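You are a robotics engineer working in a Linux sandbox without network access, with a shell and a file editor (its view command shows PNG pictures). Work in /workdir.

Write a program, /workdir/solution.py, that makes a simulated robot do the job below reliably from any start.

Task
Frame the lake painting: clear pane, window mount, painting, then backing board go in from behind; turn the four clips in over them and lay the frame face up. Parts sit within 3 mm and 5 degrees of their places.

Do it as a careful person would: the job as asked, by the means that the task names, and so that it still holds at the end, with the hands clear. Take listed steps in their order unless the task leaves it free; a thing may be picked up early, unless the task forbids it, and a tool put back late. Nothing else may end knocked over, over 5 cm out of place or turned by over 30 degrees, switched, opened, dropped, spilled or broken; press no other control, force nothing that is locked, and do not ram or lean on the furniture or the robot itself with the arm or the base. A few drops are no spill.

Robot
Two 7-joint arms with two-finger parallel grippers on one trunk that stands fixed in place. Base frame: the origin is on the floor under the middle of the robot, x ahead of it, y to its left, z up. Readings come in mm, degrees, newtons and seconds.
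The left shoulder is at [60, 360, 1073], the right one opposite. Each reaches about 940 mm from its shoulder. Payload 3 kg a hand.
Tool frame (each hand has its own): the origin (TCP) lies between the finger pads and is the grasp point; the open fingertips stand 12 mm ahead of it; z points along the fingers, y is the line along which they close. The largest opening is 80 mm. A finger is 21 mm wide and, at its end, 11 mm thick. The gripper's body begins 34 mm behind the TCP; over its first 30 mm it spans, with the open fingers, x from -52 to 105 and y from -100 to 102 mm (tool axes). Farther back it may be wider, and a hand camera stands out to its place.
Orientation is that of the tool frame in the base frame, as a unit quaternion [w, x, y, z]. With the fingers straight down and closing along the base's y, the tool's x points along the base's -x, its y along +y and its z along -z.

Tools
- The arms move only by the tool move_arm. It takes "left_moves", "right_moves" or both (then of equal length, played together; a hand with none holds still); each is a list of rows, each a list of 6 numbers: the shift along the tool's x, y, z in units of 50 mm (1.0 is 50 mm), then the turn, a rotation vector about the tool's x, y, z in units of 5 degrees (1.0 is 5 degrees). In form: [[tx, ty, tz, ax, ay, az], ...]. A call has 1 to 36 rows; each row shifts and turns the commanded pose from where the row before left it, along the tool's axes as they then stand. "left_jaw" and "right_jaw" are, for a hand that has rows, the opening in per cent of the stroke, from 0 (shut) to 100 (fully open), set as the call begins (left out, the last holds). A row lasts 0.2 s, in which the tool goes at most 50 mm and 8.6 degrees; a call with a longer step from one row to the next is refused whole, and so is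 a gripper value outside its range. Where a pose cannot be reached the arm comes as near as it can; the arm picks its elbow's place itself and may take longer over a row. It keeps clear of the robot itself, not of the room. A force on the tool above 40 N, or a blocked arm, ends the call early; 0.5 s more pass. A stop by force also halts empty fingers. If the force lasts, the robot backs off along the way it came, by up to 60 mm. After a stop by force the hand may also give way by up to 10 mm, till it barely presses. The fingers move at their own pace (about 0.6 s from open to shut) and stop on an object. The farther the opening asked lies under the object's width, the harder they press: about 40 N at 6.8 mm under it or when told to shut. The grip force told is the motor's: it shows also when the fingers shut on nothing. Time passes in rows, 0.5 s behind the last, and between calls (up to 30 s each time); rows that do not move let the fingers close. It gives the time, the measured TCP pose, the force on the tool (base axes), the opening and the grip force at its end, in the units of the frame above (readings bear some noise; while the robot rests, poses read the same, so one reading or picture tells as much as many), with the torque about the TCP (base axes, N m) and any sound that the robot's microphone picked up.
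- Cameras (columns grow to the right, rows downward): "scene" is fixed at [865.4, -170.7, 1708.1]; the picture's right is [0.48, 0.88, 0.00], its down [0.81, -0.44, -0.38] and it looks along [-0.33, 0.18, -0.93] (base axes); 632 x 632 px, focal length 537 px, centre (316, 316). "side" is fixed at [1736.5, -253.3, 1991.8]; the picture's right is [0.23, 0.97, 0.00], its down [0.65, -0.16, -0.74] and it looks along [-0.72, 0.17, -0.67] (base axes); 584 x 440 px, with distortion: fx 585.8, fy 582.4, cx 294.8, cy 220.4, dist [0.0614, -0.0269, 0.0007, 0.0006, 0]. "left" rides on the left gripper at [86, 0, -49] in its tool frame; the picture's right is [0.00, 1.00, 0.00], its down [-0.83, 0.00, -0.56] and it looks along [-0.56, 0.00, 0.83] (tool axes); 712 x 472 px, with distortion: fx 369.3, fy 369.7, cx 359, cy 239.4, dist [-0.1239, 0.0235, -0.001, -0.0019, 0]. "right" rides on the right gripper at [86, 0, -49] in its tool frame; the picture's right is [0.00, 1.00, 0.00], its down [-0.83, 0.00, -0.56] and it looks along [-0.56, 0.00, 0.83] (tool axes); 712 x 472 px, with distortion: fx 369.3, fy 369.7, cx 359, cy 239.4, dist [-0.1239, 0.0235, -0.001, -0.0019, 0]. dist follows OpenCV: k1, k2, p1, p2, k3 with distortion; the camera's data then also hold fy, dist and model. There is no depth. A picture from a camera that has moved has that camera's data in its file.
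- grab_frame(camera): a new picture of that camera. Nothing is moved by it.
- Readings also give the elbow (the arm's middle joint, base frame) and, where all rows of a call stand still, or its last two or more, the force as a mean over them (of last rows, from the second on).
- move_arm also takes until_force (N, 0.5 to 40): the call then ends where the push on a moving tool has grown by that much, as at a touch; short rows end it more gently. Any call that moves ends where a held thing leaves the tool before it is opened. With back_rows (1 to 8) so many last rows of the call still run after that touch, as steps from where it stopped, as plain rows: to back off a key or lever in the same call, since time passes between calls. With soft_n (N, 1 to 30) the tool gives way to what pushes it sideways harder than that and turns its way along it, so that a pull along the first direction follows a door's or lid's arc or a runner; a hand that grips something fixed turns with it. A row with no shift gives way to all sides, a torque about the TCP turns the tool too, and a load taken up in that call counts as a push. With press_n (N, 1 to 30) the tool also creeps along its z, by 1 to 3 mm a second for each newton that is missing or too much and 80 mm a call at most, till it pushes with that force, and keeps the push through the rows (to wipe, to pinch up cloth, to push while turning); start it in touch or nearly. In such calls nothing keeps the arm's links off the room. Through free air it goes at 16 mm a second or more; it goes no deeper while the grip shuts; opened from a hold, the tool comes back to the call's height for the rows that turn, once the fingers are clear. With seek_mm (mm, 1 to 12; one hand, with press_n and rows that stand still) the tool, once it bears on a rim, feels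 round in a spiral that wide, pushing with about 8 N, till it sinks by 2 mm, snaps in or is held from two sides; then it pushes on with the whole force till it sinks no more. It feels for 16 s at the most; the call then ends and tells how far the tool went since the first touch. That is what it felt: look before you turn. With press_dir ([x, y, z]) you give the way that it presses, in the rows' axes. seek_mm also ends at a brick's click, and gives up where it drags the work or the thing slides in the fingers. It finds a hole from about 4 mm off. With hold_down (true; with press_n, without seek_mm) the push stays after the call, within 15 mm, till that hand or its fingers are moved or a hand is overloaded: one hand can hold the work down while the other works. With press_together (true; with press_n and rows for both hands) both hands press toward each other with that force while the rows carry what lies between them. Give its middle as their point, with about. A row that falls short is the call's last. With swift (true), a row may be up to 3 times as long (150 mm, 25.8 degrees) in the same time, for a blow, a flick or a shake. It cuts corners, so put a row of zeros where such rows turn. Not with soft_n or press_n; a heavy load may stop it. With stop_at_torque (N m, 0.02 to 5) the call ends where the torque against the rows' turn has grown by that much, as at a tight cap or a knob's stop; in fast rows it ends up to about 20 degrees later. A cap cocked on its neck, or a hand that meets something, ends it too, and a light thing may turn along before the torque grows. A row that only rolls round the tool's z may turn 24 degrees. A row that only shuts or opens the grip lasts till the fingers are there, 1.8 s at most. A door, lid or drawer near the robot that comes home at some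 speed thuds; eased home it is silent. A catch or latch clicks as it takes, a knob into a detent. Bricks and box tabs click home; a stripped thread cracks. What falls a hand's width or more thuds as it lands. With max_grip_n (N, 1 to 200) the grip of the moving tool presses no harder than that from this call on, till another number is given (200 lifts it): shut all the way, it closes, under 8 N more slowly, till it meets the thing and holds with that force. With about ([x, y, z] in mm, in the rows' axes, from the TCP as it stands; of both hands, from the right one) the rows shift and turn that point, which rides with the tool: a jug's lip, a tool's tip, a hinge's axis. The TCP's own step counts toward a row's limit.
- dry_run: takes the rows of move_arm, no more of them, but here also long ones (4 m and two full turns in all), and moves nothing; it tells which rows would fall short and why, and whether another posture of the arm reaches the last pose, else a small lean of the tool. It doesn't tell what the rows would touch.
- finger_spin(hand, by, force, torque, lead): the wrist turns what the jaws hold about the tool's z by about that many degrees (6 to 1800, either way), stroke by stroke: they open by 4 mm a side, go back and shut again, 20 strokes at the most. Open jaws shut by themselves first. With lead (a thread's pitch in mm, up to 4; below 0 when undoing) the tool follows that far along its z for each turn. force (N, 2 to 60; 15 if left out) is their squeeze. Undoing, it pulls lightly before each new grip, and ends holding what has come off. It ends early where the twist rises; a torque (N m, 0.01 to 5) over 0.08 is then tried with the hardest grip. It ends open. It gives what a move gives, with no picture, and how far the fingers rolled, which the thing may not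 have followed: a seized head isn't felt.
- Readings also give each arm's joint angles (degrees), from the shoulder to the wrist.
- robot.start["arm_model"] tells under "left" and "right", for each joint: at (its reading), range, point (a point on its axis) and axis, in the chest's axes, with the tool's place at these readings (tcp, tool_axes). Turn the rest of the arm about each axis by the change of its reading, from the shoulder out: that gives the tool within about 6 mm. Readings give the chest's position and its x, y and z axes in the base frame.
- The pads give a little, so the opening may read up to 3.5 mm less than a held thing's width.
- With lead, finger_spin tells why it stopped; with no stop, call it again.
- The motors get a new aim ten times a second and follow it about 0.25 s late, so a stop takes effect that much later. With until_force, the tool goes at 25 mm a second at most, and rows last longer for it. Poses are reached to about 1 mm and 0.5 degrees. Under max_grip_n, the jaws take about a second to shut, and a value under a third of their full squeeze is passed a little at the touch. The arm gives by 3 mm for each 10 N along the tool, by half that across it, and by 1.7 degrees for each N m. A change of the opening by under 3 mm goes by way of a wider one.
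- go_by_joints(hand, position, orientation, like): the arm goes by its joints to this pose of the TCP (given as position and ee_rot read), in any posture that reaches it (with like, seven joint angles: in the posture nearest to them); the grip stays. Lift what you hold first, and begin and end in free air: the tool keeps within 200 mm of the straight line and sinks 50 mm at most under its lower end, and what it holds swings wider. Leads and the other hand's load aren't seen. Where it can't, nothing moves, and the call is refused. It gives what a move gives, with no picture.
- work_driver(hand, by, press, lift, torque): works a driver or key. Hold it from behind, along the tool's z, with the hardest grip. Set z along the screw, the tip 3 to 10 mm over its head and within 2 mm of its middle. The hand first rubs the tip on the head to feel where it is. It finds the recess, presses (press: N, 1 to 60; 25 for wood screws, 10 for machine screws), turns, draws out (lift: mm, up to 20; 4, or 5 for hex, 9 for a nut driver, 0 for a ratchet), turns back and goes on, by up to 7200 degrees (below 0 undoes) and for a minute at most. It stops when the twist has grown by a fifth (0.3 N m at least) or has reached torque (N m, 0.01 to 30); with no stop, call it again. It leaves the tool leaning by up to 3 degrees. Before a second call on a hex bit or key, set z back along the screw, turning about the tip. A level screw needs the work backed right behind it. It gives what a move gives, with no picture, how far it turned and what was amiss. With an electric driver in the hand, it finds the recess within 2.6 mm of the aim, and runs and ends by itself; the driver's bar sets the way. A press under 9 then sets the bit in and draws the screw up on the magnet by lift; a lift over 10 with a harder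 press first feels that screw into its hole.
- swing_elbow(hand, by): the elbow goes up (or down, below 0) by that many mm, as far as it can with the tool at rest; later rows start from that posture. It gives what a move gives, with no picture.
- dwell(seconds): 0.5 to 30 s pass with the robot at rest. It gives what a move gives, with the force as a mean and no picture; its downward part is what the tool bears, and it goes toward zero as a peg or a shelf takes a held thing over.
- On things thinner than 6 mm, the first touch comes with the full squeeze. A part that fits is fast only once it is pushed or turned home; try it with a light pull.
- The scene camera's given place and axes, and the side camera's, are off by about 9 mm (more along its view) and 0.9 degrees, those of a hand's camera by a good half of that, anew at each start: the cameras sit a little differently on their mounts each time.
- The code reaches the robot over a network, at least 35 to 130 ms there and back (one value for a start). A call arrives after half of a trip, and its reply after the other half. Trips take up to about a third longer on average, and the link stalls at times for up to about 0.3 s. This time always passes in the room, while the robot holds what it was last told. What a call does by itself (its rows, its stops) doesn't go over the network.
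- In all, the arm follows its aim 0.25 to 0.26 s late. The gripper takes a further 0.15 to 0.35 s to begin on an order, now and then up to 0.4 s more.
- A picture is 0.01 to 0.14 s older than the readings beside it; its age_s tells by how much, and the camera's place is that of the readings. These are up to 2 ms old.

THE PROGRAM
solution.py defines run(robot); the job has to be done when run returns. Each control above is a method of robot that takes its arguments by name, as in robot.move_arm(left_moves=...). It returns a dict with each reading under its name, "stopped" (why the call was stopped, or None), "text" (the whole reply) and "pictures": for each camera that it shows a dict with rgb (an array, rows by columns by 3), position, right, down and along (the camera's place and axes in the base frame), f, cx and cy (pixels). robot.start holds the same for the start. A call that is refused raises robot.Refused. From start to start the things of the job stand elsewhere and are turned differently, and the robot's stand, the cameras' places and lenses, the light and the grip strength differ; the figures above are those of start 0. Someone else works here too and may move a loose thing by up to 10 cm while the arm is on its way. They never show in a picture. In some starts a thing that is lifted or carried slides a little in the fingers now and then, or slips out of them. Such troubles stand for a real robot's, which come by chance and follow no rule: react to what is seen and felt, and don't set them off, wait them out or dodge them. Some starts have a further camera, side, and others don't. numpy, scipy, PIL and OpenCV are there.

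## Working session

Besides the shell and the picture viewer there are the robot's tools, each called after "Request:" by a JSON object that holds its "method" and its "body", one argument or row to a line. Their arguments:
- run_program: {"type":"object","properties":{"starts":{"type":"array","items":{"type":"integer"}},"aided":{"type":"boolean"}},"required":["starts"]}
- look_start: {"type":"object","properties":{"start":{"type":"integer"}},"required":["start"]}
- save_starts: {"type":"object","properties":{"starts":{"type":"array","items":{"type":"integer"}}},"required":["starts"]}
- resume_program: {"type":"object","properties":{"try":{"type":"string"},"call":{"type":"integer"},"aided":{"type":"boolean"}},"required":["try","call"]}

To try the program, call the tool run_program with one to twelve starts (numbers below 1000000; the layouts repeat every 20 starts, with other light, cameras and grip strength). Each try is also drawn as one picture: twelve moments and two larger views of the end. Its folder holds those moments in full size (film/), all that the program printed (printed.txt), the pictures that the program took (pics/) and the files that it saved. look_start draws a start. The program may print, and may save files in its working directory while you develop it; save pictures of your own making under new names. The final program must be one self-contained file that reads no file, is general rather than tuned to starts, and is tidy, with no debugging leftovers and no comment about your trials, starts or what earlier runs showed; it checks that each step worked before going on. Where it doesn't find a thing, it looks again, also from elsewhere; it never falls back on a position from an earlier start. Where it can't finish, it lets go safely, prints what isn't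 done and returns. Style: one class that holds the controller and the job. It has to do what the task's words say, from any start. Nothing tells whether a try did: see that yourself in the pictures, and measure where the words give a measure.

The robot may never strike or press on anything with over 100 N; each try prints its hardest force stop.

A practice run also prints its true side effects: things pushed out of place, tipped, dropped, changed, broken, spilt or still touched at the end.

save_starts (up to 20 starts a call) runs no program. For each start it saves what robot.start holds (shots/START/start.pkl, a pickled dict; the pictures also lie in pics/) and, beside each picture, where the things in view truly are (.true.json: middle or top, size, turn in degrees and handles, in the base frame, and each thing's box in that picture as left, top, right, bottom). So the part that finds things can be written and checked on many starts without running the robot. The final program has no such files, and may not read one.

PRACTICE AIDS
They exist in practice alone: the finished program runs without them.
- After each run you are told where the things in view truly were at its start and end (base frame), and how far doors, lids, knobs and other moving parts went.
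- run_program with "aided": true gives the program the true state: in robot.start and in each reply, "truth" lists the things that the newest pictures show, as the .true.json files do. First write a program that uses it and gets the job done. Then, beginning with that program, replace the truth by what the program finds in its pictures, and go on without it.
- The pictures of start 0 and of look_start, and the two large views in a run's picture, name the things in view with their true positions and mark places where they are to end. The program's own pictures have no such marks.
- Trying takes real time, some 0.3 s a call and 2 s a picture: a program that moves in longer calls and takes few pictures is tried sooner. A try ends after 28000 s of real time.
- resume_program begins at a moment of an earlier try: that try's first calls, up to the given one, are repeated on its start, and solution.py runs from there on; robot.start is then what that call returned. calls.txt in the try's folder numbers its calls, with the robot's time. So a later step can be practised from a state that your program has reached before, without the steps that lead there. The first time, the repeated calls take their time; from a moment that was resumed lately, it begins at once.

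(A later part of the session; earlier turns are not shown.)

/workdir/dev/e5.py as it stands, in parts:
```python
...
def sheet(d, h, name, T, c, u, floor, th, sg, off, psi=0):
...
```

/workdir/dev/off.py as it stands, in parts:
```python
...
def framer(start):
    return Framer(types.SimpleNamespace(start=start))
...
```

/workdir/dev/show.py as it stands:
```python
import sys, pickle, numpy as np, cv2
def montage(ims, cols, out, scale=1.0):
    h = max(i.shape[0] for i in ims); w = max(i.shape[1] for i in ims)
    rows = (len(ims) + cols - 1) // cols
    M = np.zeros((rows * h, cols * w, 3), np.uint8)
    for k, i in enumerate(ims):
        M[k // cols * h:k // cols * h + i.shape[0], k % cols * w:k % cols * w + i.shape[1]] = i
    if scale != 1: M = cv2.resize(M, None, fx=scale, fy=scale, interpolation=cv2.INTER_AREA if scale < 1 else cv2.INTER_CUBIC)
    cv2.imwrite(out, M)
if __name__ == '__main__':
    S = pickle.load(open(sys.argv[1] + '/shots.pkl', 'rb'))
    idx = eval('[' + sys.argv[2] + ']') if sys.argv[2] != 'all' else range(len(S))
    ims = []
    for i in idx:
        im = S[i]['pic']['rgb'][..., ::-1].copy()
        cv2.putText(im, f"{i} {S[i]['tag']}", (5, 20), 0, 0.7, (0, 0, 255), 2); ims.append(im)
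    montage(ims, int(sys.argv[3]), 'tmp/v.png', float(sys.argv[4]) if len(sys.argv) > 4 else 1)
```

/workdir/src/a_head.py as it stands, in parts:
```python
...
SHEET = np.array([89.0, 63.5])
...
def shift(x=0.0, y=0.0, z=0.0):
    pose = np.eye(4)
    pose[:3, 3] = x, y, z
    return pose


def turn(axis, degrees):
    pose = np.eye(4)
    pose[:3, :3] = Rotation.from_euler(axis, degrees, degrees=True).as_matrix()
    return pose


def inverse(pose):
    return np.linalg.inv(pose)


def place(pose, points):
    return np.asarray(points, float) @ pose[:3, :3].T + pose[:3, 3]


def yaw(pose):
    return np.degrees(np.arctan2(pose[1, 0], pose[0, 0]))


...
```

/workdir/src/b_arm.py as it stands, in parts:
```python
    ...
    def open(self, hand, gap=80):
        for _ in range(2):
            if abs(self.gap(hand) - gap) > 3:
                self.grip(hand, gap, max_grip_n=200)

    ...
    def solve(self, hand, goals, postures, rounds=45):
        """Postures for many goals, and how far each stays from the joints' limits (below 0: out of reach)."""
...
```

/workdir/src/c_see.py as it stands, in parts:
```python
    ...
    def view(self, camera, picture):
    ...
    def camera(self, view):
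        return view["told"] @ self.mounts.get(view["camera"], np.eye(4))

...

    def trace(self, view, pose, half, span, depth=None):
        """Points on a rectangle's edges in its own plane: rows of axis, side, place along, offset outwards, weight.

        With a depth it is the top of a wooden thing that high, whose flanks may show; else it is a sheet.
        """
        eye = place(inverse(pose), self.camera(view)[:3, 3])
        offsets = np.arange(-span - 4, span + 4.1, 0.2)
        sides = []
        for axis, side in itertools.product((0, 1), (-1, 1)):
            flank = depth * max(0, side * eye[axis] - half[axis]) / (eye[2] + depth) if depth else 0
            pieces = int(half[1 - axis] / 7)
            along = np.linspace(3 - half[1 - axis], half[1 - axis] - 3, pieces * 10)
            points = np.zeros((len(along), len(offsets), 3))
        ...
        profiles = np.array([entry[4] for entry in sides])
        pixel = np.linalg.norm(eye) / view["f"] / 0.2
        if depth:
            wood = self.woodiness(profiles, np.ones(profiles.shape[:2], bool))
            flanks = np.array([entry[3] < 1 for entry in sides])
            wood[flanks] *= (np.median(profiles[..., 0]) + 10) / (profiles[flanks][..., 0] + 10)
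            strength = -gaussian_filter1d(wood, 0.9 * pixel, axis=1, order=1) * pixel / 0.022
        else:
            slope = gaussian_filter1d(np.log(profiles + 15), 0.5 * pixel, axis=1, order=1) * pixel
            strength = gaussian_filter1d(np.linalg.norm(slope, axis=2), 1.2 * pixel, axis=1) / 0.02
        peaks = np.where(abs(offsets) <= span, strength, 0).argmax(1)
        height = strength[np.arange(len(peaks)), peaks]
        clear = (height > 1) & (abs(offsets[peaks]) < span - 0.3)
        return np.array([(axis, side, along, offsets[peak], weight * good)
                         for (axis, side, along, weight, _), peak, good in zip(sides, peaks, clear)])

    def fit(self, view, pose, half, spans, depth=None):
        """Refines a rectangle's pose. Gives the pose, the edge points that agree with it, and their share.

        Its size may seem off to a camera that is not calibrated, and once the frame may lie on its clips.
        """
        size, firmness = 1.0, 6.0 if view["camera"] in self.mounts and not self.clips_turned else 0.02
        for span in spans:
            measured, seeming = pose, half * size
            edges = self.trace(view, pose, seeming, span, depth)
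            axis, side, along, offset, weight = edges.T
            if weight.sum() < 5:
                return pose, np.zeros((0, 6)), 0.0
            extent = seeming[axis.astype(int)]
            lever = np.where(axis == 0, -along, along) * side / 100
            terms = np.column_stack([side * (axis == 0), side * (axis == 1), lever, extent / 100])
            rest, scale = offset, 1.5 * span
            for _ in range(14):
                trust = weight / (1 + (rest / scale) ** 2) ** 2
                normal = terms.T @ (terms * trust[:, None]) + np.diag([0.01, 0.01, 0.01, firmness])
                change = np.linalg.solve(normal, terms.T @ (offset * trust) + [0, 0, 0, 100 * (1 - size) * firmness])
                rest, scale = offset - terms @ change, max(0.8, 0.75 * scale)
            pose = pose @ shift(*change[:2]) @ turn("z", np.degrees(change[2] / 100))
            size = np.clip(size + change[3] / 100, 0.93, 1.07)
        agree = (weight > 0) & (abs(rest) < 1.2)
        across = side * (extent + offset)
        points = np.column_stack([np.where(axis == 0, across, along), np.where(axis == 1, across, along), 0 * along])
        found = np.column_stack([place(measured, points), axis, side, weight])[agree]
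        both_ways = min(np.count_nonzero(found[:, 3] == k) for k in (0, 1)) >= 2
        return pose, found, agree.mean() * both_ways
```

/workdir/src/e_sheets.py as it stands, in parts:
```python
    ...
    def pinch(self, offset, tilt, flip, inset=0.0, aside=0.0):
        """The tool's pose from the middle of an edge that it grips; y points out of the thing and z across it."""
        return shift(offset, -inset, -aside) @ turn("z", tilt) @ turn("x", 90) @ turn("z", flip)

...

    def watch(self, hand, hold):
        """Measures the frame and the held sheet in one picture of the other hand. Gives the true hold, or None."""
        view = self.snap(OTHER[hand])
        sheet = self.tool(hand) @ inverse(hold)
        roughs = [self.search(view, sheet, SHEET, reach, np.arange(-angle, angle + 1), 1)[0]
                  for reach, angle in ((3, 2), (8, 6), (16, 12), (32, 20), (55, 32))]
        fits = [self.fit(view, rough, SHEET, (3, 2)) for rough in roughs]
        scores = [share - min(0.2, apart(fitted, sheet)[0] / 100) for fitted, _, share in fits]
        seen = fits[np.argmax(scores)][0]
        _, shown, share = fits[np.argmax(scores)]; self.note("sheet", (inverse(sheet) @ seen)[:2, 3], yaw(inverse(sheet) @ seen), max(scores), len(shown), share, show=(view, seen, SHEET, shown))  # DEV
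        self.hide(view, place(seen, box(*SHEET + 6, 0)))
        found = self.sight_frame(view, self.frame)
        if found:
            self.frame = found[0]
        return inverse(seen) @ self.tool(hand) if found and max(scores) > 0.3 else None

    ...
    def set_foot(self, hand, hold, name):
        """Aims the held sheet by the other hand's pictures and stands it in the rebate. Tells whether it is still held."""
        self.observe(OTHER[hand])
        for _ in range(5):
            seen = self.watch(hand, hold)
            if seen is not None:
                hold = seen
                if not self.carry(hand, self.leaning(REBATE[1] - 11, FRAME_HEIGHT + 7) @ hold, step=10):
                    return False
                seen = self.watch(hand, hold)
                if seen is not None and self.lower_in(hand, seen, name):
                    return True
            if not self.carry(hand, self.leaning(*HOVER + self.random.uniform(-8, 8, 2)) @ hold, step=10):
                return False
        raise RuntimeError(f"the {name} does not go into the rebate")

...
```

View /workdir/tmp/v.png

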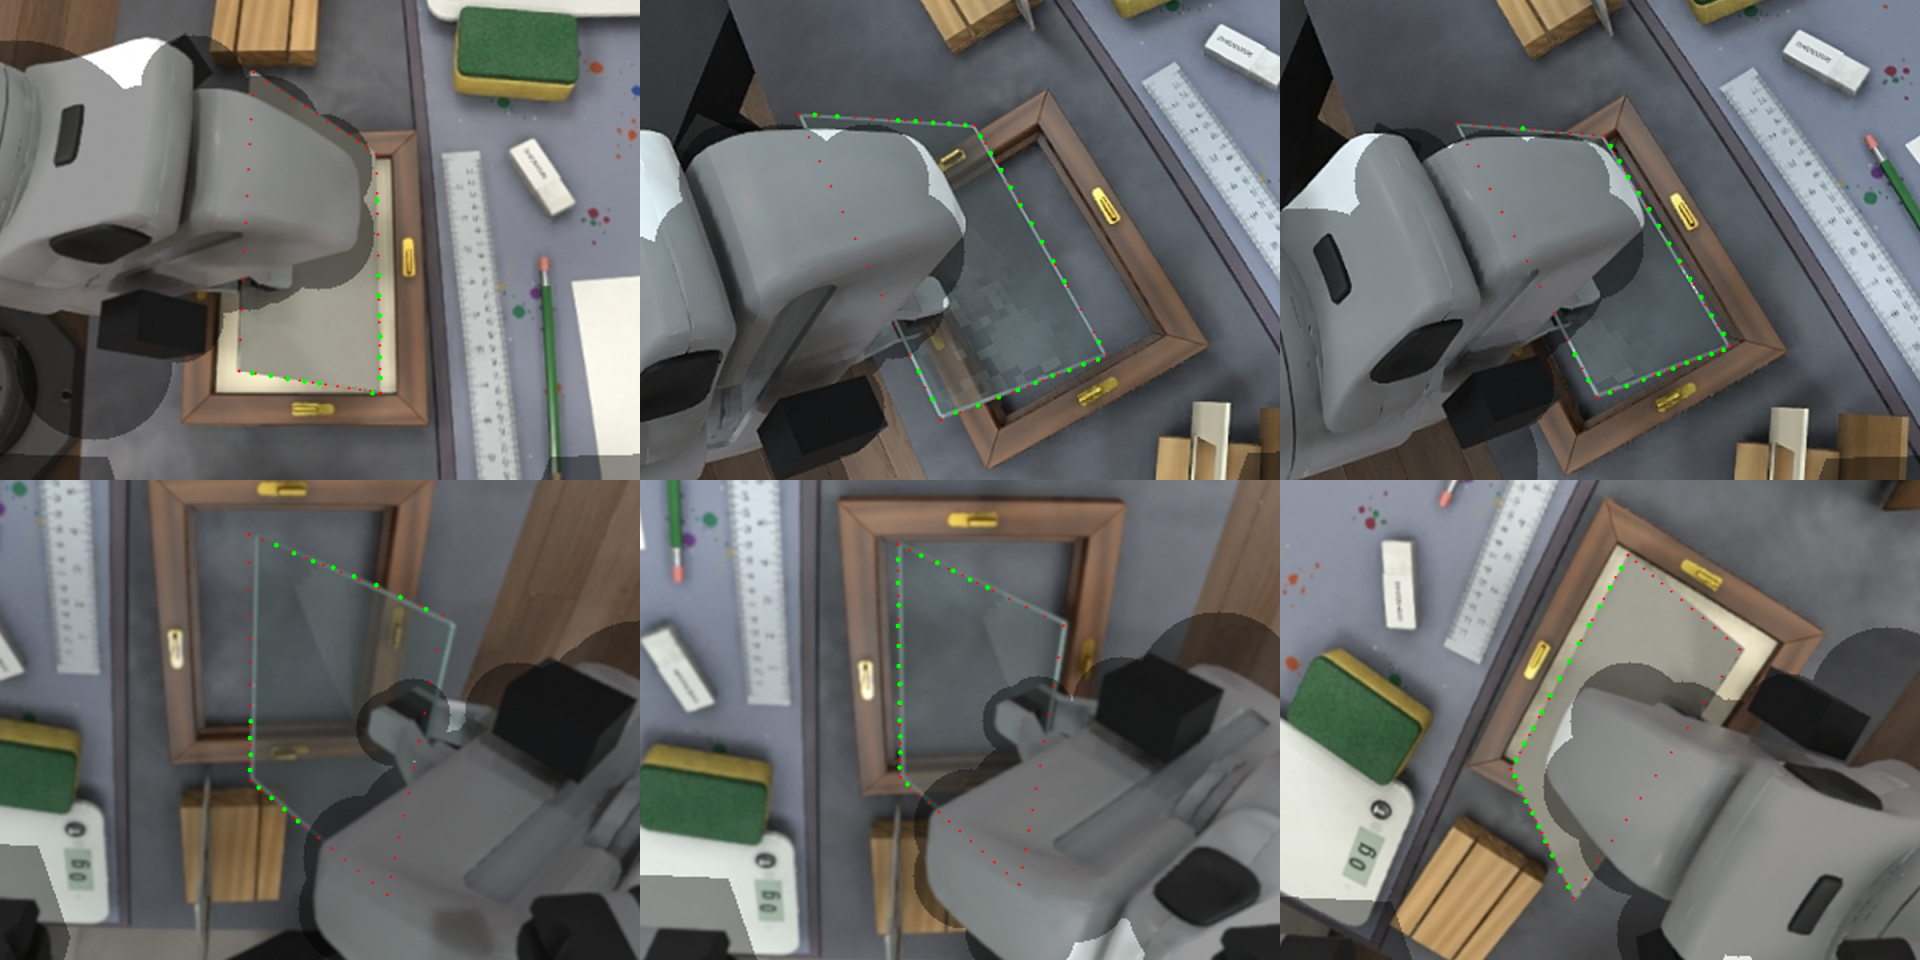

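```bash
cd /workdir && cp -r src tmp/src_019b && python3 - <<'EOF'
p='src/c_see.py'; s=open(p).read()
old=s[s.index("    def fit(self"):]
new='''    def fit(self, view, pose, half, spans, depth=None):
        """Refines a rectangle's pose. Gives the pose, the edge points that agree with it, and their share.

        A held sheet may sag a little. The height is in doubt to a camera that is not calibrated, and once the
        frame may lie on its clips.
        """
        sure = view["camera"] in self.mounts and not self.clips_turned
        firmness = np.array([0.01, 0.01, 0.01, 1.0 if sure else 0.003, 1e9 if depth else 0.4])
        total = np.zeros(5)
        for span in spans:
            measured, eye = pose, place(inverse(pose), self.camera(view)[:3, 3])
            axis, side, along, offset, weight = self.trace(view, pose, half, span, depth).T
            if weight.sum() < 5:
                return pose, np.zeros((0, 6)), 0.0
            across = side * (np.where(axis, half[1], half[0]) + offset)
            x, y = np.where(axis, along, across), np.where(axis, across, along)
            parallax = (across - np.where(axis, eye[1], eye[0])) / eye[2]
            terms = side[:, None] * np.column_stack(
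                [1 - axis, axis, np.where(axis, x, -y) / 100, parallax, parallax * (y - half[1]) / 100])
            rest, scale = offset, 1.5 * span
            for _ in range(14):
                trust = weight / (1 + (rest / scale) ** 2) ** 2
                normal = terms.T @ (terms * trust[:, None]) + np.diag(firmness)
                change = np.linalg.solve(normal, terms.T @ (offset * trust) - firmness * total)
                rest, scale = offset - terms @ change, max(0.8, 0.75 * scale)
            total += change
            twist, sag = np.degrees(change[[2, 4]] / 100)
            pose = pose @ shift(*change[[0, 1, 3]]) @ turn("z", twist) @ shift(y=half[1]) @ turn("x", sag) @ shift(y=-half[1])
        agree = (weight > 0) & (abs(rest) < 1.2)
        found = np.column_stack([place(measured, np.column_stack([x, y, 0 * x])), axis, side, weight])[agree]
        both_ways = min(np.count_nonzero(found[:, 3] == k) for k in (0, 1)) >= 2
        return pose, found, agree.mean() * both_ways

'''
s=s.replace(old,new); open(p,'w').write(s)
p='src/e_sheets.py'; s=open(p).read()
s=s.replace("fits = [self.fit(view, rough, SHEET, (3, 2)) for rough in roughs]","fits = [self.fit(view, rough, SHEET, (4, 2.5, 2)) for rough in [sheet, *roughs]]")
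open(p,'w').write(s)
EOF
cat > tmp/t9.py <<'EOF'
exec(open('dev/off.py').read())
from multiprocessing import Pool
VERBOSE=False
W=sum([pickle.load(open(f,'rb')) for f in sys.argv[1:]],[])
def one(i):
    o=W[i]; F=framer(o['start']); F.mounts=o['mounts']; F.frame=o['frame']; view=dict(o['view'],rgb=o['view']['rgb'].astype(np.float32)); F.readings=view['readings']
    nominal=shift(y=SHEET[1])@F.pinch(*o['grip'],o['bite'])
    N=[]; F.note=lambda *a,show=None: N.append(a); F.snap=lambda h:view
    h=F.watch(o['hand'],nominal)
    if h is None: return None
    d=nominal@inverse(h); foot=place(d,(0,-SHEET[1],0))-(0,-SHEET[1],0)
    return np.r_[foot,yaw(d),place(d,(0,SHEET[1],0))[2],N[0][4],N[0][5]]
with Pool(2) as p: R=p.map(one,range(len(W)))
D=[]
for o,r in zip(W,R):
    if o['k']==0: print('\n',o['n'],o['call'],o['name'][:5],end=' '); r0=r
    elif r is not None and r0 is not None and abs(r[3]-r0[3])<1.5: D.append(r[:4]-r0[:4])
    print('| NONE' if r is None else '| foot %5.1f %5.1f %5.1f yaw %5.2f topz %4.1f n%d %.2f'%tuple(r),end=' ')
D=np.array(D); print('\nmean',D.mean(0),'std',D.std(0),'max',abs(D).max(0))
EOF
OMP_NUM_THREADS=1 python3 tmp/t9.py tmp/watch19.pkl | cut -c1-140
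```

```text
 19.40 97 clear | foot   0.7  -1.1   3.0 yaw -0.07 topz  0.4 n26 1.00 | foot   1.7   0.3  -1.0 yaw  0.29 topz -0.1 n22 0.96 
 19.40 142 windo | foot  -1.0   0.0  -1.0 yaw -0.52 topz -0.4 n35 1.00 | foot  -1.0   0.3  -1.0 yaw -0.62 topz -0.2 n34 1.00 
 19.40 190 paint | foot   0.2  -0.4  -1.7 yaw -0.20 topz -0.4 n26 0.96 | foot   0.4  -0.3  -1.7 yaw  0.16 topz -0.2 n18 0.78 
 19.40 240 backi | foot  -0.4  -0.4  -0.9 yaw  0.02 topz -0.4 n32 1.00 | foot  -0.1  -0.3  -1.3 yaw  0.02 topz -0.5 n33 1.00 
 19.41 96 clear | foot  -0.5  -1.0   0.8 yaw  0.34 topz -0.1 n18 0.72 | foot  -0.7   0.2  -0.2 yaw  0.30 topz -0.0 n16 0.94 
 19.41 143 windo | foot   0.4  -0.1  -1.1 yaw -0.05 topz -0.4 n27 1.00 | foot   0.2  -0.1  -1.0 yaw -0.18 topz -0.1 n22 0.92 
 19.41 189 paint | foot  -1.7   0.6  -1.0 yaw -0.49 topz -0.2 n24 0.96 | foot  -1.3   0.7  -1.1 yaw -0.13 topz -0.1 n14 0.82 
 19.41 242 backi | foot   1.3   1.1  -0.9 yaw -0.13 topz -0.1 n27 0.96 | foot   1.0   1.6  -1.2 yaw -0.17 topz -0.0 n23 0.96 
 19.42 89 clear | foot  -1.4   1.9   0.6 yaw -0.17 topz  0.1 n27 0.90 | foot  -0.8  -0.5  -0.3 yaw  0.18 topz -0.0 n24 0.96 
 19.42 133 windo | foot  -0.1  -0.5  -1.2 yaw  0.04 topz -0.4 n35 1.00 | foot  -0.1  -0.4  -1.5 yaw  0.15 topz -0.4 n34 1.00 
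 19.42 175 paint | foot   0.5   1.1  -1.7 yaw  0.05 topz -0.6 n27 0.96 | foot   0.6   1.5  -1.6 yaw  0.14 topz -0.1 n19 0.79 
 19.42 216 backi | foot  -1.4  -0.8  -0.9 yaw -0.17 topz -0.3 n35 1.00 | foot  -1.2  -0.4  -1.2 yaw -0.13 topz -0.3 n34 1.00 
 19.43 92 clear | foot   1.1   3.7  -1.5 yaw -0.41 topz -0.2 n23 0.88 | foot   0.2  -2.2  -0.6 yaw  0.31 topz -0.1 n18 0.78 
 19.43 135 windo | foot  -1.6  -0.5  -1.5 yaw -0.28 topz -0.4 n35 1.00 | foot  -1.5  -0.6  -1.8 yaw -0.16 topz -0.5 n34 1.00 
 19.43 182 paint | foot  22.5 -20.4  -0.1 yaw 10.10 topz -0.1 n19 0.68 | foot  20.6 -18.1  -2.1 yaw  9.96 topz -0.6 n18 0.64 | foot  22.5 -1
 19.45 92 clear | foot  -1.9  -0.3   0.1 yaw -0.16 topz  0.3 n33 0.97 | foot  -1.6  -0.7   0.1 yaw -0.07 topz  0.2 n32 0.94 
 19.45 139 windo | foot  -0.2   0.7  -1.3 yaw  0.02 topz -0.3 n34 1.00 | foot  -0.5   1.1  -1.6 yaw  0.04 topz -0.6 n34 1.00 
 19.45 182 paint | foot  -0.7   1.6  -1.2 yaw  0.06 topz -0.3 n31 1.00 | foot  -0.7   1.7  -1.6 yaw -0.04 topz -0.5 n32 0.97 
 19.45 223 backi | foot  -0.6   1.8  -1.0 yaw -0.19 topz -0.3 n34 1.00 | foot  -0.5   1.8  -1.3 yaw -0.13 topz -0.4 n34 1.00 
 19.46 90 clear | foot   6.8  -1.0  -1.0 yaw  2.85 topz -0.2 n25 0.93 | foot   7.3  -4.5  -1.3 yaw  3.20 topz -0.2 n24 1.00 
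 19.46 133 windo | foot  24.1 -16.0  -0.2 yaw 12.58 topz -0.2 n35 1.00 | foot  24.0 -15.8  -0.4 yaw 12.60 topz -0.4 n37 1.00 
 19.46 178 paint | foot   0.7   0.7  -2.1 yaw -0.41 topz -0.6 n25 0.93 | foot   0.7   0.6  -2.0 yaw -0.22 topz -0.2 n22 0.92 
 19.46 224 backi | foot  -0.4  -0.6  -1.2 yaw  0.15 topz -0.4 n35 1.00 | foot  -0.6  -0.5  -1.6 yaw  0.08 topz -0.4 n34 1.00 
 19.47 90 clear | foot  -1.4  -0.4   2.7 yaw -0.22 topz  0.5 n26 1.00 | foot  -0.9   0.1  -0.7 yaw -0.03 topz -0.1 n23 0.96 
 19.47 134 windo | foot  -1.4   1.0  -1.2 yaw -0.61 topz -0.3 n33 1.00 | foot  -1.7   1.7  -1.6 yaw -0.70 topz -0.4 n33 1.00 
 19.47 181 paint | foot   0.0  -0.1  -1.2 yaw -0.24 topz -0.4 n23 0.88 | foot   0.8   0.6  -1.3 yaw -0.07 topz -0.1 n18 0.78 
 19.47 226 backi | foot   4.4  -1.7  -1.0 yaw  2.04 topz -0.3 n33 0.97 | foot   4.2  -1.4  -1.7 yaw  2.11 topz -0.4 n34 1.00 
 19.48 91 clear | foot  -0.3   1.3  -0.5 yaw  0.19 topz -0.3 n27 1.00 | foot  -0.1   1.3  -1.0 yaw  0.18 topz -0.1 n23 1.00 
 19.48 136 windo | foot   0.4   0.7  -1.9 yaw -0.17 topz -0.6 n35 1.00 | foot   0.8   0.9  -1.9 yaw -0.08 topz -0.6 n34 1.00 
 19.48 184 paint | foot  -0.7   1.3  -1.8 yaw  0.08 topz -0.6 n33 1.00 | foot  -0.4   1.5  -2.1 yaw  0.34 topz -0.2 n30 0.94 | foot   4.7  -
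 19.48 237 backi | foot   0.2   0.0  -1.6 yaw -0.21 topz -0.7 n34 0.97 | foot   0.4   0.5  -2.1 yaw -0.08 topz -0.5 n34 1.00 
 19.49 89 clear | foot   0.3  -2.1   0.1 yaw  0.49 topz -0.0 n23 0.88 | foot  -0.1   0.5  -1.5 yaw  0.10 topz -0.2 n24 1.00 
 19.49 133 windo | foot  -1.4   0.5  -1.8 yaw -0.29 topz -0.5 n35 1.00 | foot  -1.6   0.7  -2.0 yaw -0.38 topz -0.6 n34 1.00 
 19.49 174 paint | foot   6.5  -3.3  -1.7 yaw  3.02 topz -0.4 n24 0.92 | foot   6.6  -3.4  -1.7 yaw  3.22 topz -0.3 n18 0.78 
 19.49 216 backi | foot  -1.0  -0.3  -1.2 yaw -0.22 topz -0.5 n34 0.97 | foot  -1.1  -0.1  -1.4 yaw -0.09 topz -0.3 n34 1.00 
 19.50 96 clear | foot   0.4  -1.1   3.2 yaw -0.22 topz  0.6 n26 0.96 | foot   1.1   0.6  -1.1 yaw  0.17 topz -0.1 n23 1.00 
 19.50 141 windo | foot  -1.4   0.0  -2.1 yaw -0.10 topz -0.6 n35 1.00 | foot  -1.2   0.1  -2.5 yaw -0.04 topz -0.9 n34 1.00 
 19.50 185 paint | foot  17.4 -10.6  -1.5 yaw  8.37 topz -0.5 n27 1.00 | foot  17.0  -9.4  -2.5 yaw  8.60 topz -0.9 n28 0.88 
 19.50 231 backi | foot  -1.6   0.0  -1.6 yaw -0.40 topz -0.7 n32 1.00 | foot  -1.7   0.4  -1.8 yaw -0.34 topz -0.8 n33 1.00 
 19.51 89 clear | foot   7.5  -4.7   0.0 yaw  3.41 topz -0.2 n28 1.00 | foot   7.8  -4.3  -0.8 yaw  3.62 topz -0.2 n31 1.00 
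 19.51 130 windo | foot  -0.5  -0.5  -1.1 yaw -0.24 topz -0.4 n33 1.00 | foot  -0.6  -0.3  -1.6 yaw -0.32 topz -0.7 n34 1.00 
mean [ 0.06  0.22 -0.68  0.09] std [0.46 1.38 1.05 0.19] max [1.91 5.96 4.32 0.72]
```

```bash
cd /workdir && python3 - <<'EOF'
p='src/c_see.py'; s=open(p).read()
s=s.replace("def trace(self, view, pose, half, span, depth=None):","def trace(self, view, pose, half, span, depth=None, glass=False):")
s=s.replace("        With a depth it is the top of a wooden thing that high, whose flanks may show; else it is a sheet.\n","        With a depth it is the top of a wooden thing that high, whose flanks may show. Else it is a sheet, whose\n        edges show as steps in colour or, if it is glass, as bright lines.\n")
s=s.replace('''        else:
            slope = gaussian_filter1d(np.log(profiles + 15)''','''        elif glass:
            width = 0.8 * pixel + 2
            strength = -gaussian_filter1d(np.log(profiles[..., 1] + 15), width, axis=1, order=2) * width ** 2 / 0.012
        else:
            slope = gaussian_filter1d(np.log(profiles + 15)''')
s=s.replace("def fit(self, view, pose, half, spans, depth=None):","def fit(self, view, pose, half, spans, depth=None, glass=False):").replace("self.trace(view, pose, half, span, depth).T","self.trace(view, pose, half, span, depth, glass).T")
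open(p,'w').write(s)
p='src/e_sheets.py'; s=open(p).read()
s=s.replace("def watch(self, hand, hold):","def watch(self, hand, hold, name):").replace("self.watch(hand, hold)","self.watch(hand, hold, name)")
s=s.replace("fits = [self.fit(view, rough, SHEET, (4, 2.5, 2)) for rough in [sheet, *roughs]]","fits = [self.fit(view, rough, SHEET + 0.5 * (name != \"clear pane\"), (4, 2.5, 2), glass=name == \"clear pane\") for rough in [sheet, *roughs]]")
open(p,'w').write(s)
s=open('tmp/t9.py').read().replace("F.watch(o['hand'],nominal)","F.watch(o['hand'],nominal,o['name'])"); open('tmp/t9.py','w').write(s)
EOF
OMP_NUM_THREADS=1 python3 tmp/t9.py tmp/watch19.pkl tmp/watch.pkl | cut -c1-134 > tmp/o.txt; grep clear tmp/o.txt; grep paint tmp/o.txt;  grep "19.* [wb]" tmp/o.txt | head -8; tail -1 tmp/o.txt
```

```text
 19.40 97 clear | foot  -0.0  -1.2   1.7 yaw  0.06 topz  0.5 n26 1.00 | foot   0.2  -0.7   1.1 yaw  0.04 topz  0.1 n23 1.00 
 19.41 96 clear | foot  -1.5  -1.3   2.5 yaw  0.29 topz  0.6 n25 1.00 | foot  -2.0  -0.2   1.7 yaw  0.06 topz  0.1 n16 1.00 
 19.42 89 clear | foot  -2.2  -1.9   2.5 yaw -0.09 topz  1.1 n30 1.00 | foot  -2.0  -1.4   1.4 yaw  0.04 topz  0.3 n24 1.00 
 19.43 92 clear | foot   0.2  -1.7   1.2 yaw -0.06 topz  0.5 n26 1.00 | foot   0.2  -1.7   1.0 yaw -0.04 topz  0.2 n23 1.00 
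 19.45 92 clear | foot  -1.8  -1.2   2.7 yaw -0.26 topz  0.9 n33 0.97 | foot  -1.6  -1.7   2.6 yaw -0.26 topz  1.0 n32 0.94 
 19.46 90 clear | foot   5.8  -6.5   1.9 yaw  2.91 topz  0.5 n27 1.00 | foot   5.9  -5.9   1.2 yaw  3.03 topz  0.2 n23 1.00 
 19.47 90 clear | foot  -2.1  -1.1   2.0 yaw -0.16 topz  0.5 n26 1.00 | foot  -2.3  -0.7   1.2 yaw -0.23 topz  0.1 n23 1.00 
 19.48 91 clear | foot  -2.0  -0.4   2.4 yaw -0.04 topz  0.7 n26 0.96 | foot  -1.9   0.2   1.4 yaw -0.06 topz  0.1 n22 0.96 
 19.49 89 clear | foot  -1.3  -1.2   1.1 yaw  0.10 topz  0.1 n26 1.00 | foot  -1.9  -0.8   1.0 yaw -0.18 topz  0.2 n24 1.00 
 19.50 96 clear | foot  -0.3  -1.0   1.9 yaw -0.07 topz  0.6 n27 1.00 | foot  -0.5  -0.2   1.0 yaw -0.16 topz  0.1 n23 1.00 
 19.51 89 clear | foot   6.3  -6.3   2.5 yaw  3.32 topz  0.9 n28 1.00 | foot   6.5  -6.7   2.2 yaw  3.39 topz  1.1 n29 1.00 
 17.20 100 clear | foot  -1.2  -1.7   2.1 yaw -0.18 topz  0.5 n27 1.00 | foot  -1.5  -1.0   1.4 yaw -0.25 topz  0.1 n23 1.00 
 17.21 102 clear | foot  -0.1  -1.0   2.7 yaw  0.04 topz  0.8 n32 0.97 | foot   0.2  -0.7   2.0 yaw  0.04 topz  0.2 n28 0.90 
 17.24 98 clear | foot  -0.2  -2.0   2.2 yaw  0.13 topz  1.2 n32 1.00 | foot  -0.2  -1.1   1.0 yaw  0.31 topz  0.1 n22 0.96 
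 17.27 93 clear | foot   2.4  -3.7   2.5 yaw  2.13 topz  0.8 n28 1.00 | foot   2.8  -3.0   1.4 yaw  2.18 topz  0.2 n23 0.96 
 17.36 93 clear | foot   0.1  -0.2   3.3 yaw  0.14 topz  1.1 n36 0.97 | foot  -0.1  -0.5   3.3 yaw  0.05 topz  1.1 n38 0.97 
 18.21 99 clear | foot  -0.7  -1.0   3.3 yaw -0.24 topz  1.0 n32 0.97 | foot   0.0  -0.7   2.2 yaw  0.02 topz  0.2 n27 0.87 
 18.22 91 clear | foot  -1.5  -1.5   2.3 yaw -0.19 topz  0.7 n27 0.96 | foot  -1.4  -0.8   1.7 yaw -0.09 topz  0.2 n24 1.00 
 18.23 94 clear | foot  -0.2  -1.9   2.3 yaw  0.29 topz  0.7 n26 1.00 | foot   0.2  -0.9   1.2 yaw  0.16 topz  0.1 n22 0.96 
 18.26 92 clear | foot  -1.4  -1.4   1.9 yaw  0.25 topz  0.6 n28 1.00 | foot  -1.4  -0.7   1.0 yaw  0.27 topz  0.1 n22 1.00 
 18.28 92 clear | foot   6.6  -5.7   2.4 yaw  2.76 topz  0.8 n33 0.94 | foot   6.9  -6.0   2.0 yaw  2.87 topz  0.5 n28 0.88 
 18.29 89 clear | foot   0.1  -1.0   1.8 yaw  0.30 topz  0.6 n28 1.00 | foot   0.2  -0.3   1.1 yaw  0.17 topz  0.1 n23 0.96 
 18.30 95 clear | foot  -1.8  -1.3   1.6 yaw  0.06 topz  0.4 n27 1.00 | foot  -1.5  -0.8   1.0 yaw  0.22 topz  0.1 n23 0.96 
 18.31 91 clear | foot  -1.2  -1.4   2.4 yaw -0.19 topz  0.9 n33 0.97 | foot  -0.7  -1.1   1.8 yaw -0.08 topz  0.4 n29 0.91 
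 18.32 97 clear | foot  -1.3  -0.9   1.8 yaw -0.18 topz  0.5 n27 0.96 | foot  -1.5  -0.4   1.1 yaw -0.23 topz  0.2 n23 0.92 
 18.34 91 clear | foot   0.4  -2.3   1.9 yaw  0.24 topz  0.8 n29 1.00 | foot   0.6  -1.8   1.1 yaw  0.23 topz  0.2 n24 0.96 
 18.35 92 clear | foot  -0.9  -0.8   2.4 yaw -0.04 topz  1.2 n32 1.00 | foot  -0.8   0.0   1.3 yaw -0.01 topz  0.1 n23 0.96 
 19.40 190 paint | foot  -0.3  -1.1  -0.7 yaw -0.14 topz -0.2 n26 0.96 | foot  -0.1  -0.7  -1.1 yaw  0.15 topz -0.1 n18 0.78 
 19.41 189 paint | foot  -2.3  -0.1  -0.1 yaw -0.49 topz  0.1 n24 0.96 | foot  -1.9   0.6  -0.6 yaw -0.21 topz -0.1 n13 0.76 
 19.42 175 paint | foot   0.0   0.4  -0.7 yaw  0.09 topz -0.4 n28 0.97 | foot   0.2   0.7  -0.8 yaw  0.19 topz  0.0 n20 0.83 
 19.43 182 paint | foot  21.6 -18.0  -1.8 yaw  9.99 topz -0.4 n19 0.68 | foot  20.1 -18.8  -1.3 yaw  9.96 topz -0.4 n17 0.61 | foot  2
 19.45 182 paint | foot  -0.7   1.2   0.1 yaw -0.02 topz  0.1 n31 1.00 | foot  -0.7   1.0  -0.4 yaw  0.03 topz  0.0 n32 0.97 
 19.46 178 paint | foot   0.3   0.0  -1.1 yaw -0.35 topz -0.4 n24 0.89 | foot   0.1  -0.0  -1.2 yaw -0.20 topz -0.1 n22 0.92 
 19.47 181 paint | foot  -0.4  -0.7  -0.3 yaw -0.20 topz -0.2 n23 0.88 | foot  -0.0   0.1  -0.7 yaw -0.13 topz -0.1 n18 0.78 
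 19.48 184 paint | foot  -1.0   0.4  -0.5 yaw  0.04 topz  0.0 n33 1.00 | foot  -0.7   0.5  -0.8 yaw  0.26 topz  0.4 n32 0.94 | foot   
 19.49 174 paint | foot   6.0  -3.9  -0.9 yaw  3.00 topz -0.3 n25 0.93 | foot   6.2  -4.1  -0.9 yaw  3.32 topz -0.1 n18 0.78 
 19.50 185 paint | foot  17.0 -11.1  -0.7 yaw  8.42 topz -0.4 n26 0.96 | foot  16.7 -10.5  -1.4 yaw  8.59 topz -0.4 n28 0.88 
 17.24 202 paint | foot  -0.1  -0.5  -1.1 yaw -0.22 topz -0.3 n27 0.90 | foot   0.5  -0.2  -0.6 yaw  0.05 topz -0.1 n20 0.80 
 17.27 177 paint | foot  -1.2   0.5  -0.2 yaw -0.36 topz -0.1 n26 0.96 | foot  -1.2   0.7  -0.3 yaw -0.31 topz -0.0 n21 0.95 
 18.21 198 paint | foot  17.3 -11.6   0.3 yaw  8.53 topz -0.0 n33 0.97 | foot  17.6 -11.2  -1.0 yaw  8.60 topz  0.1 n31 0.94 
 18.22 178 paint | foot  -0.1  -0.7   0.8 yaw  0.12 topz  0.4 n34 0.97 | foot  -0.1  -0.9  -0.1 yaw  0.13 topz  0.1 n30 0.94 
 18.23 186 paint | foot   1.5   0.0  -1.2 yaw  0.05 topz -0.5 n26 0.96 | foot   1.1  -0.3  -0.8 yaw -0.04 topz  0.0 n23 0.96 
 18.26 182 paint | foot  -0.8  -0.5  -1.0 yaw  0.04 topz -0.6 n28 0.88 | foot  -0.6  -0.7  -1.1 yaw  0.12 topz -0.1 n19 0.79 
 18.28 187 paint | foot  -0.9   1.0  -1.1 yaw -0.33 topz -0.5 n33 0.94 | foot  -0.8   1.1  -1.4 yaw -0.22 topz -0.3 n29 0.91 
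 18.29 176 paint | foot   0.7   0.3  -0.5 yaw  0.00 topz -0.1 n33 0.97 | foot   0.8   0.2  -0.9 yaw  0.23 topz  0.1 n30 0.94 
 18.30 184 paint | foot  -1.4   0.9  -1.1 yaw -0.36 topz -0.3 n23 0.85 | foot  -1.2   0.9  -0.7 yaw -0.09 topz -0.2 n19 0.79 
 18.32 184 paint | foot  -1.4  -0.5  -0.6 yaw -0.10 topz -0.0 n26 0.87 | foot  -1.4  -0.5  -0.9 yaw  0.03 topz -0.0 n21 0.84 
 18.34 184 paint | foot   0.4  -1.4  -0.6 yaw  0.10 topz -0.3 n25 0.89 | foot   0.3  -0.9  -1.0 yaw  0.21 topz -0.0 n20 0.83 
 18.35 179 paint | foot   0.1   1.1  -0.3 yaw  0.65 topz  0.1 n33 1.00 | foot   0.1   1.1  -0.7 yaw  0.70 topz  0.2 n32 0.97 
 19.40 142 windo | foot  -1.0  -0.6   0.4 yaw -0.53 topz  0.1 n35 1.00 | foot  -1.0  -0.4   0.2 yaw -0.61 topz  0.3 n34 1.00 
 19.40 240 backi | foot  -0.4  -1.0   0.4 yaw  0.01 topz  0.1 n32 1.00 | foot  -0.1  -1.0  -0.1 yaw  0.04 topz  0.0 n33 1.00 
 19.41 143 windo | foot   0.9  -0.9  -0.2 yaw -0.09 topz -0.1 n27 1.00 | foot   0.7  -0.8  -0.3 yaw -0.23 topz  0.0 n22 0.92 
 19.41 242 backi | foot   1.9   0.5  -0.0 yaw -0.08 topz  0.3 n27 0.96 | foot   1.5   1.1  -0.5 yaw -0.18 topz  0.1 n23 0.96 
 19.42 133 windo | foot  -0.1  -1.1   0.1 yaw  0.01 topz  0.2 n35 1.00 | foot  -0.1  -1.1  -0.3 yaw  0.11 topz  0.1 n34 1.00 
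 19.42 216 backi | foot  -1.4  -1.3   0.3 yaw -0.18 topz  0.1 n35 1.00 | foot  -1.2  -1.1  -0.1 yaw -0.18 topz  0.3 n34 1.00 
 19.43 135 windo | foot  -1.6  -1.1  -0.1 yaw -0.32 topz  0.1 n35 1.00 | foot  -1.5  -1.3  -0.6 yaw -0.18 topz  0.0 n34 1.00 
 19.45 139 windo | foot  -0.2   0.2  -0.1 yaw  0.00 topz  0.1 n34 1.00 | foot  -0.5   0.3  -0.5 yaw  0.02 topz -0.0 n34 1.00 
mean [ 0.03  0.22 -0.4   0.04] std [0.31 0.38 0.41 0.11] max [1.48 1.08 1.27 0.31]
```

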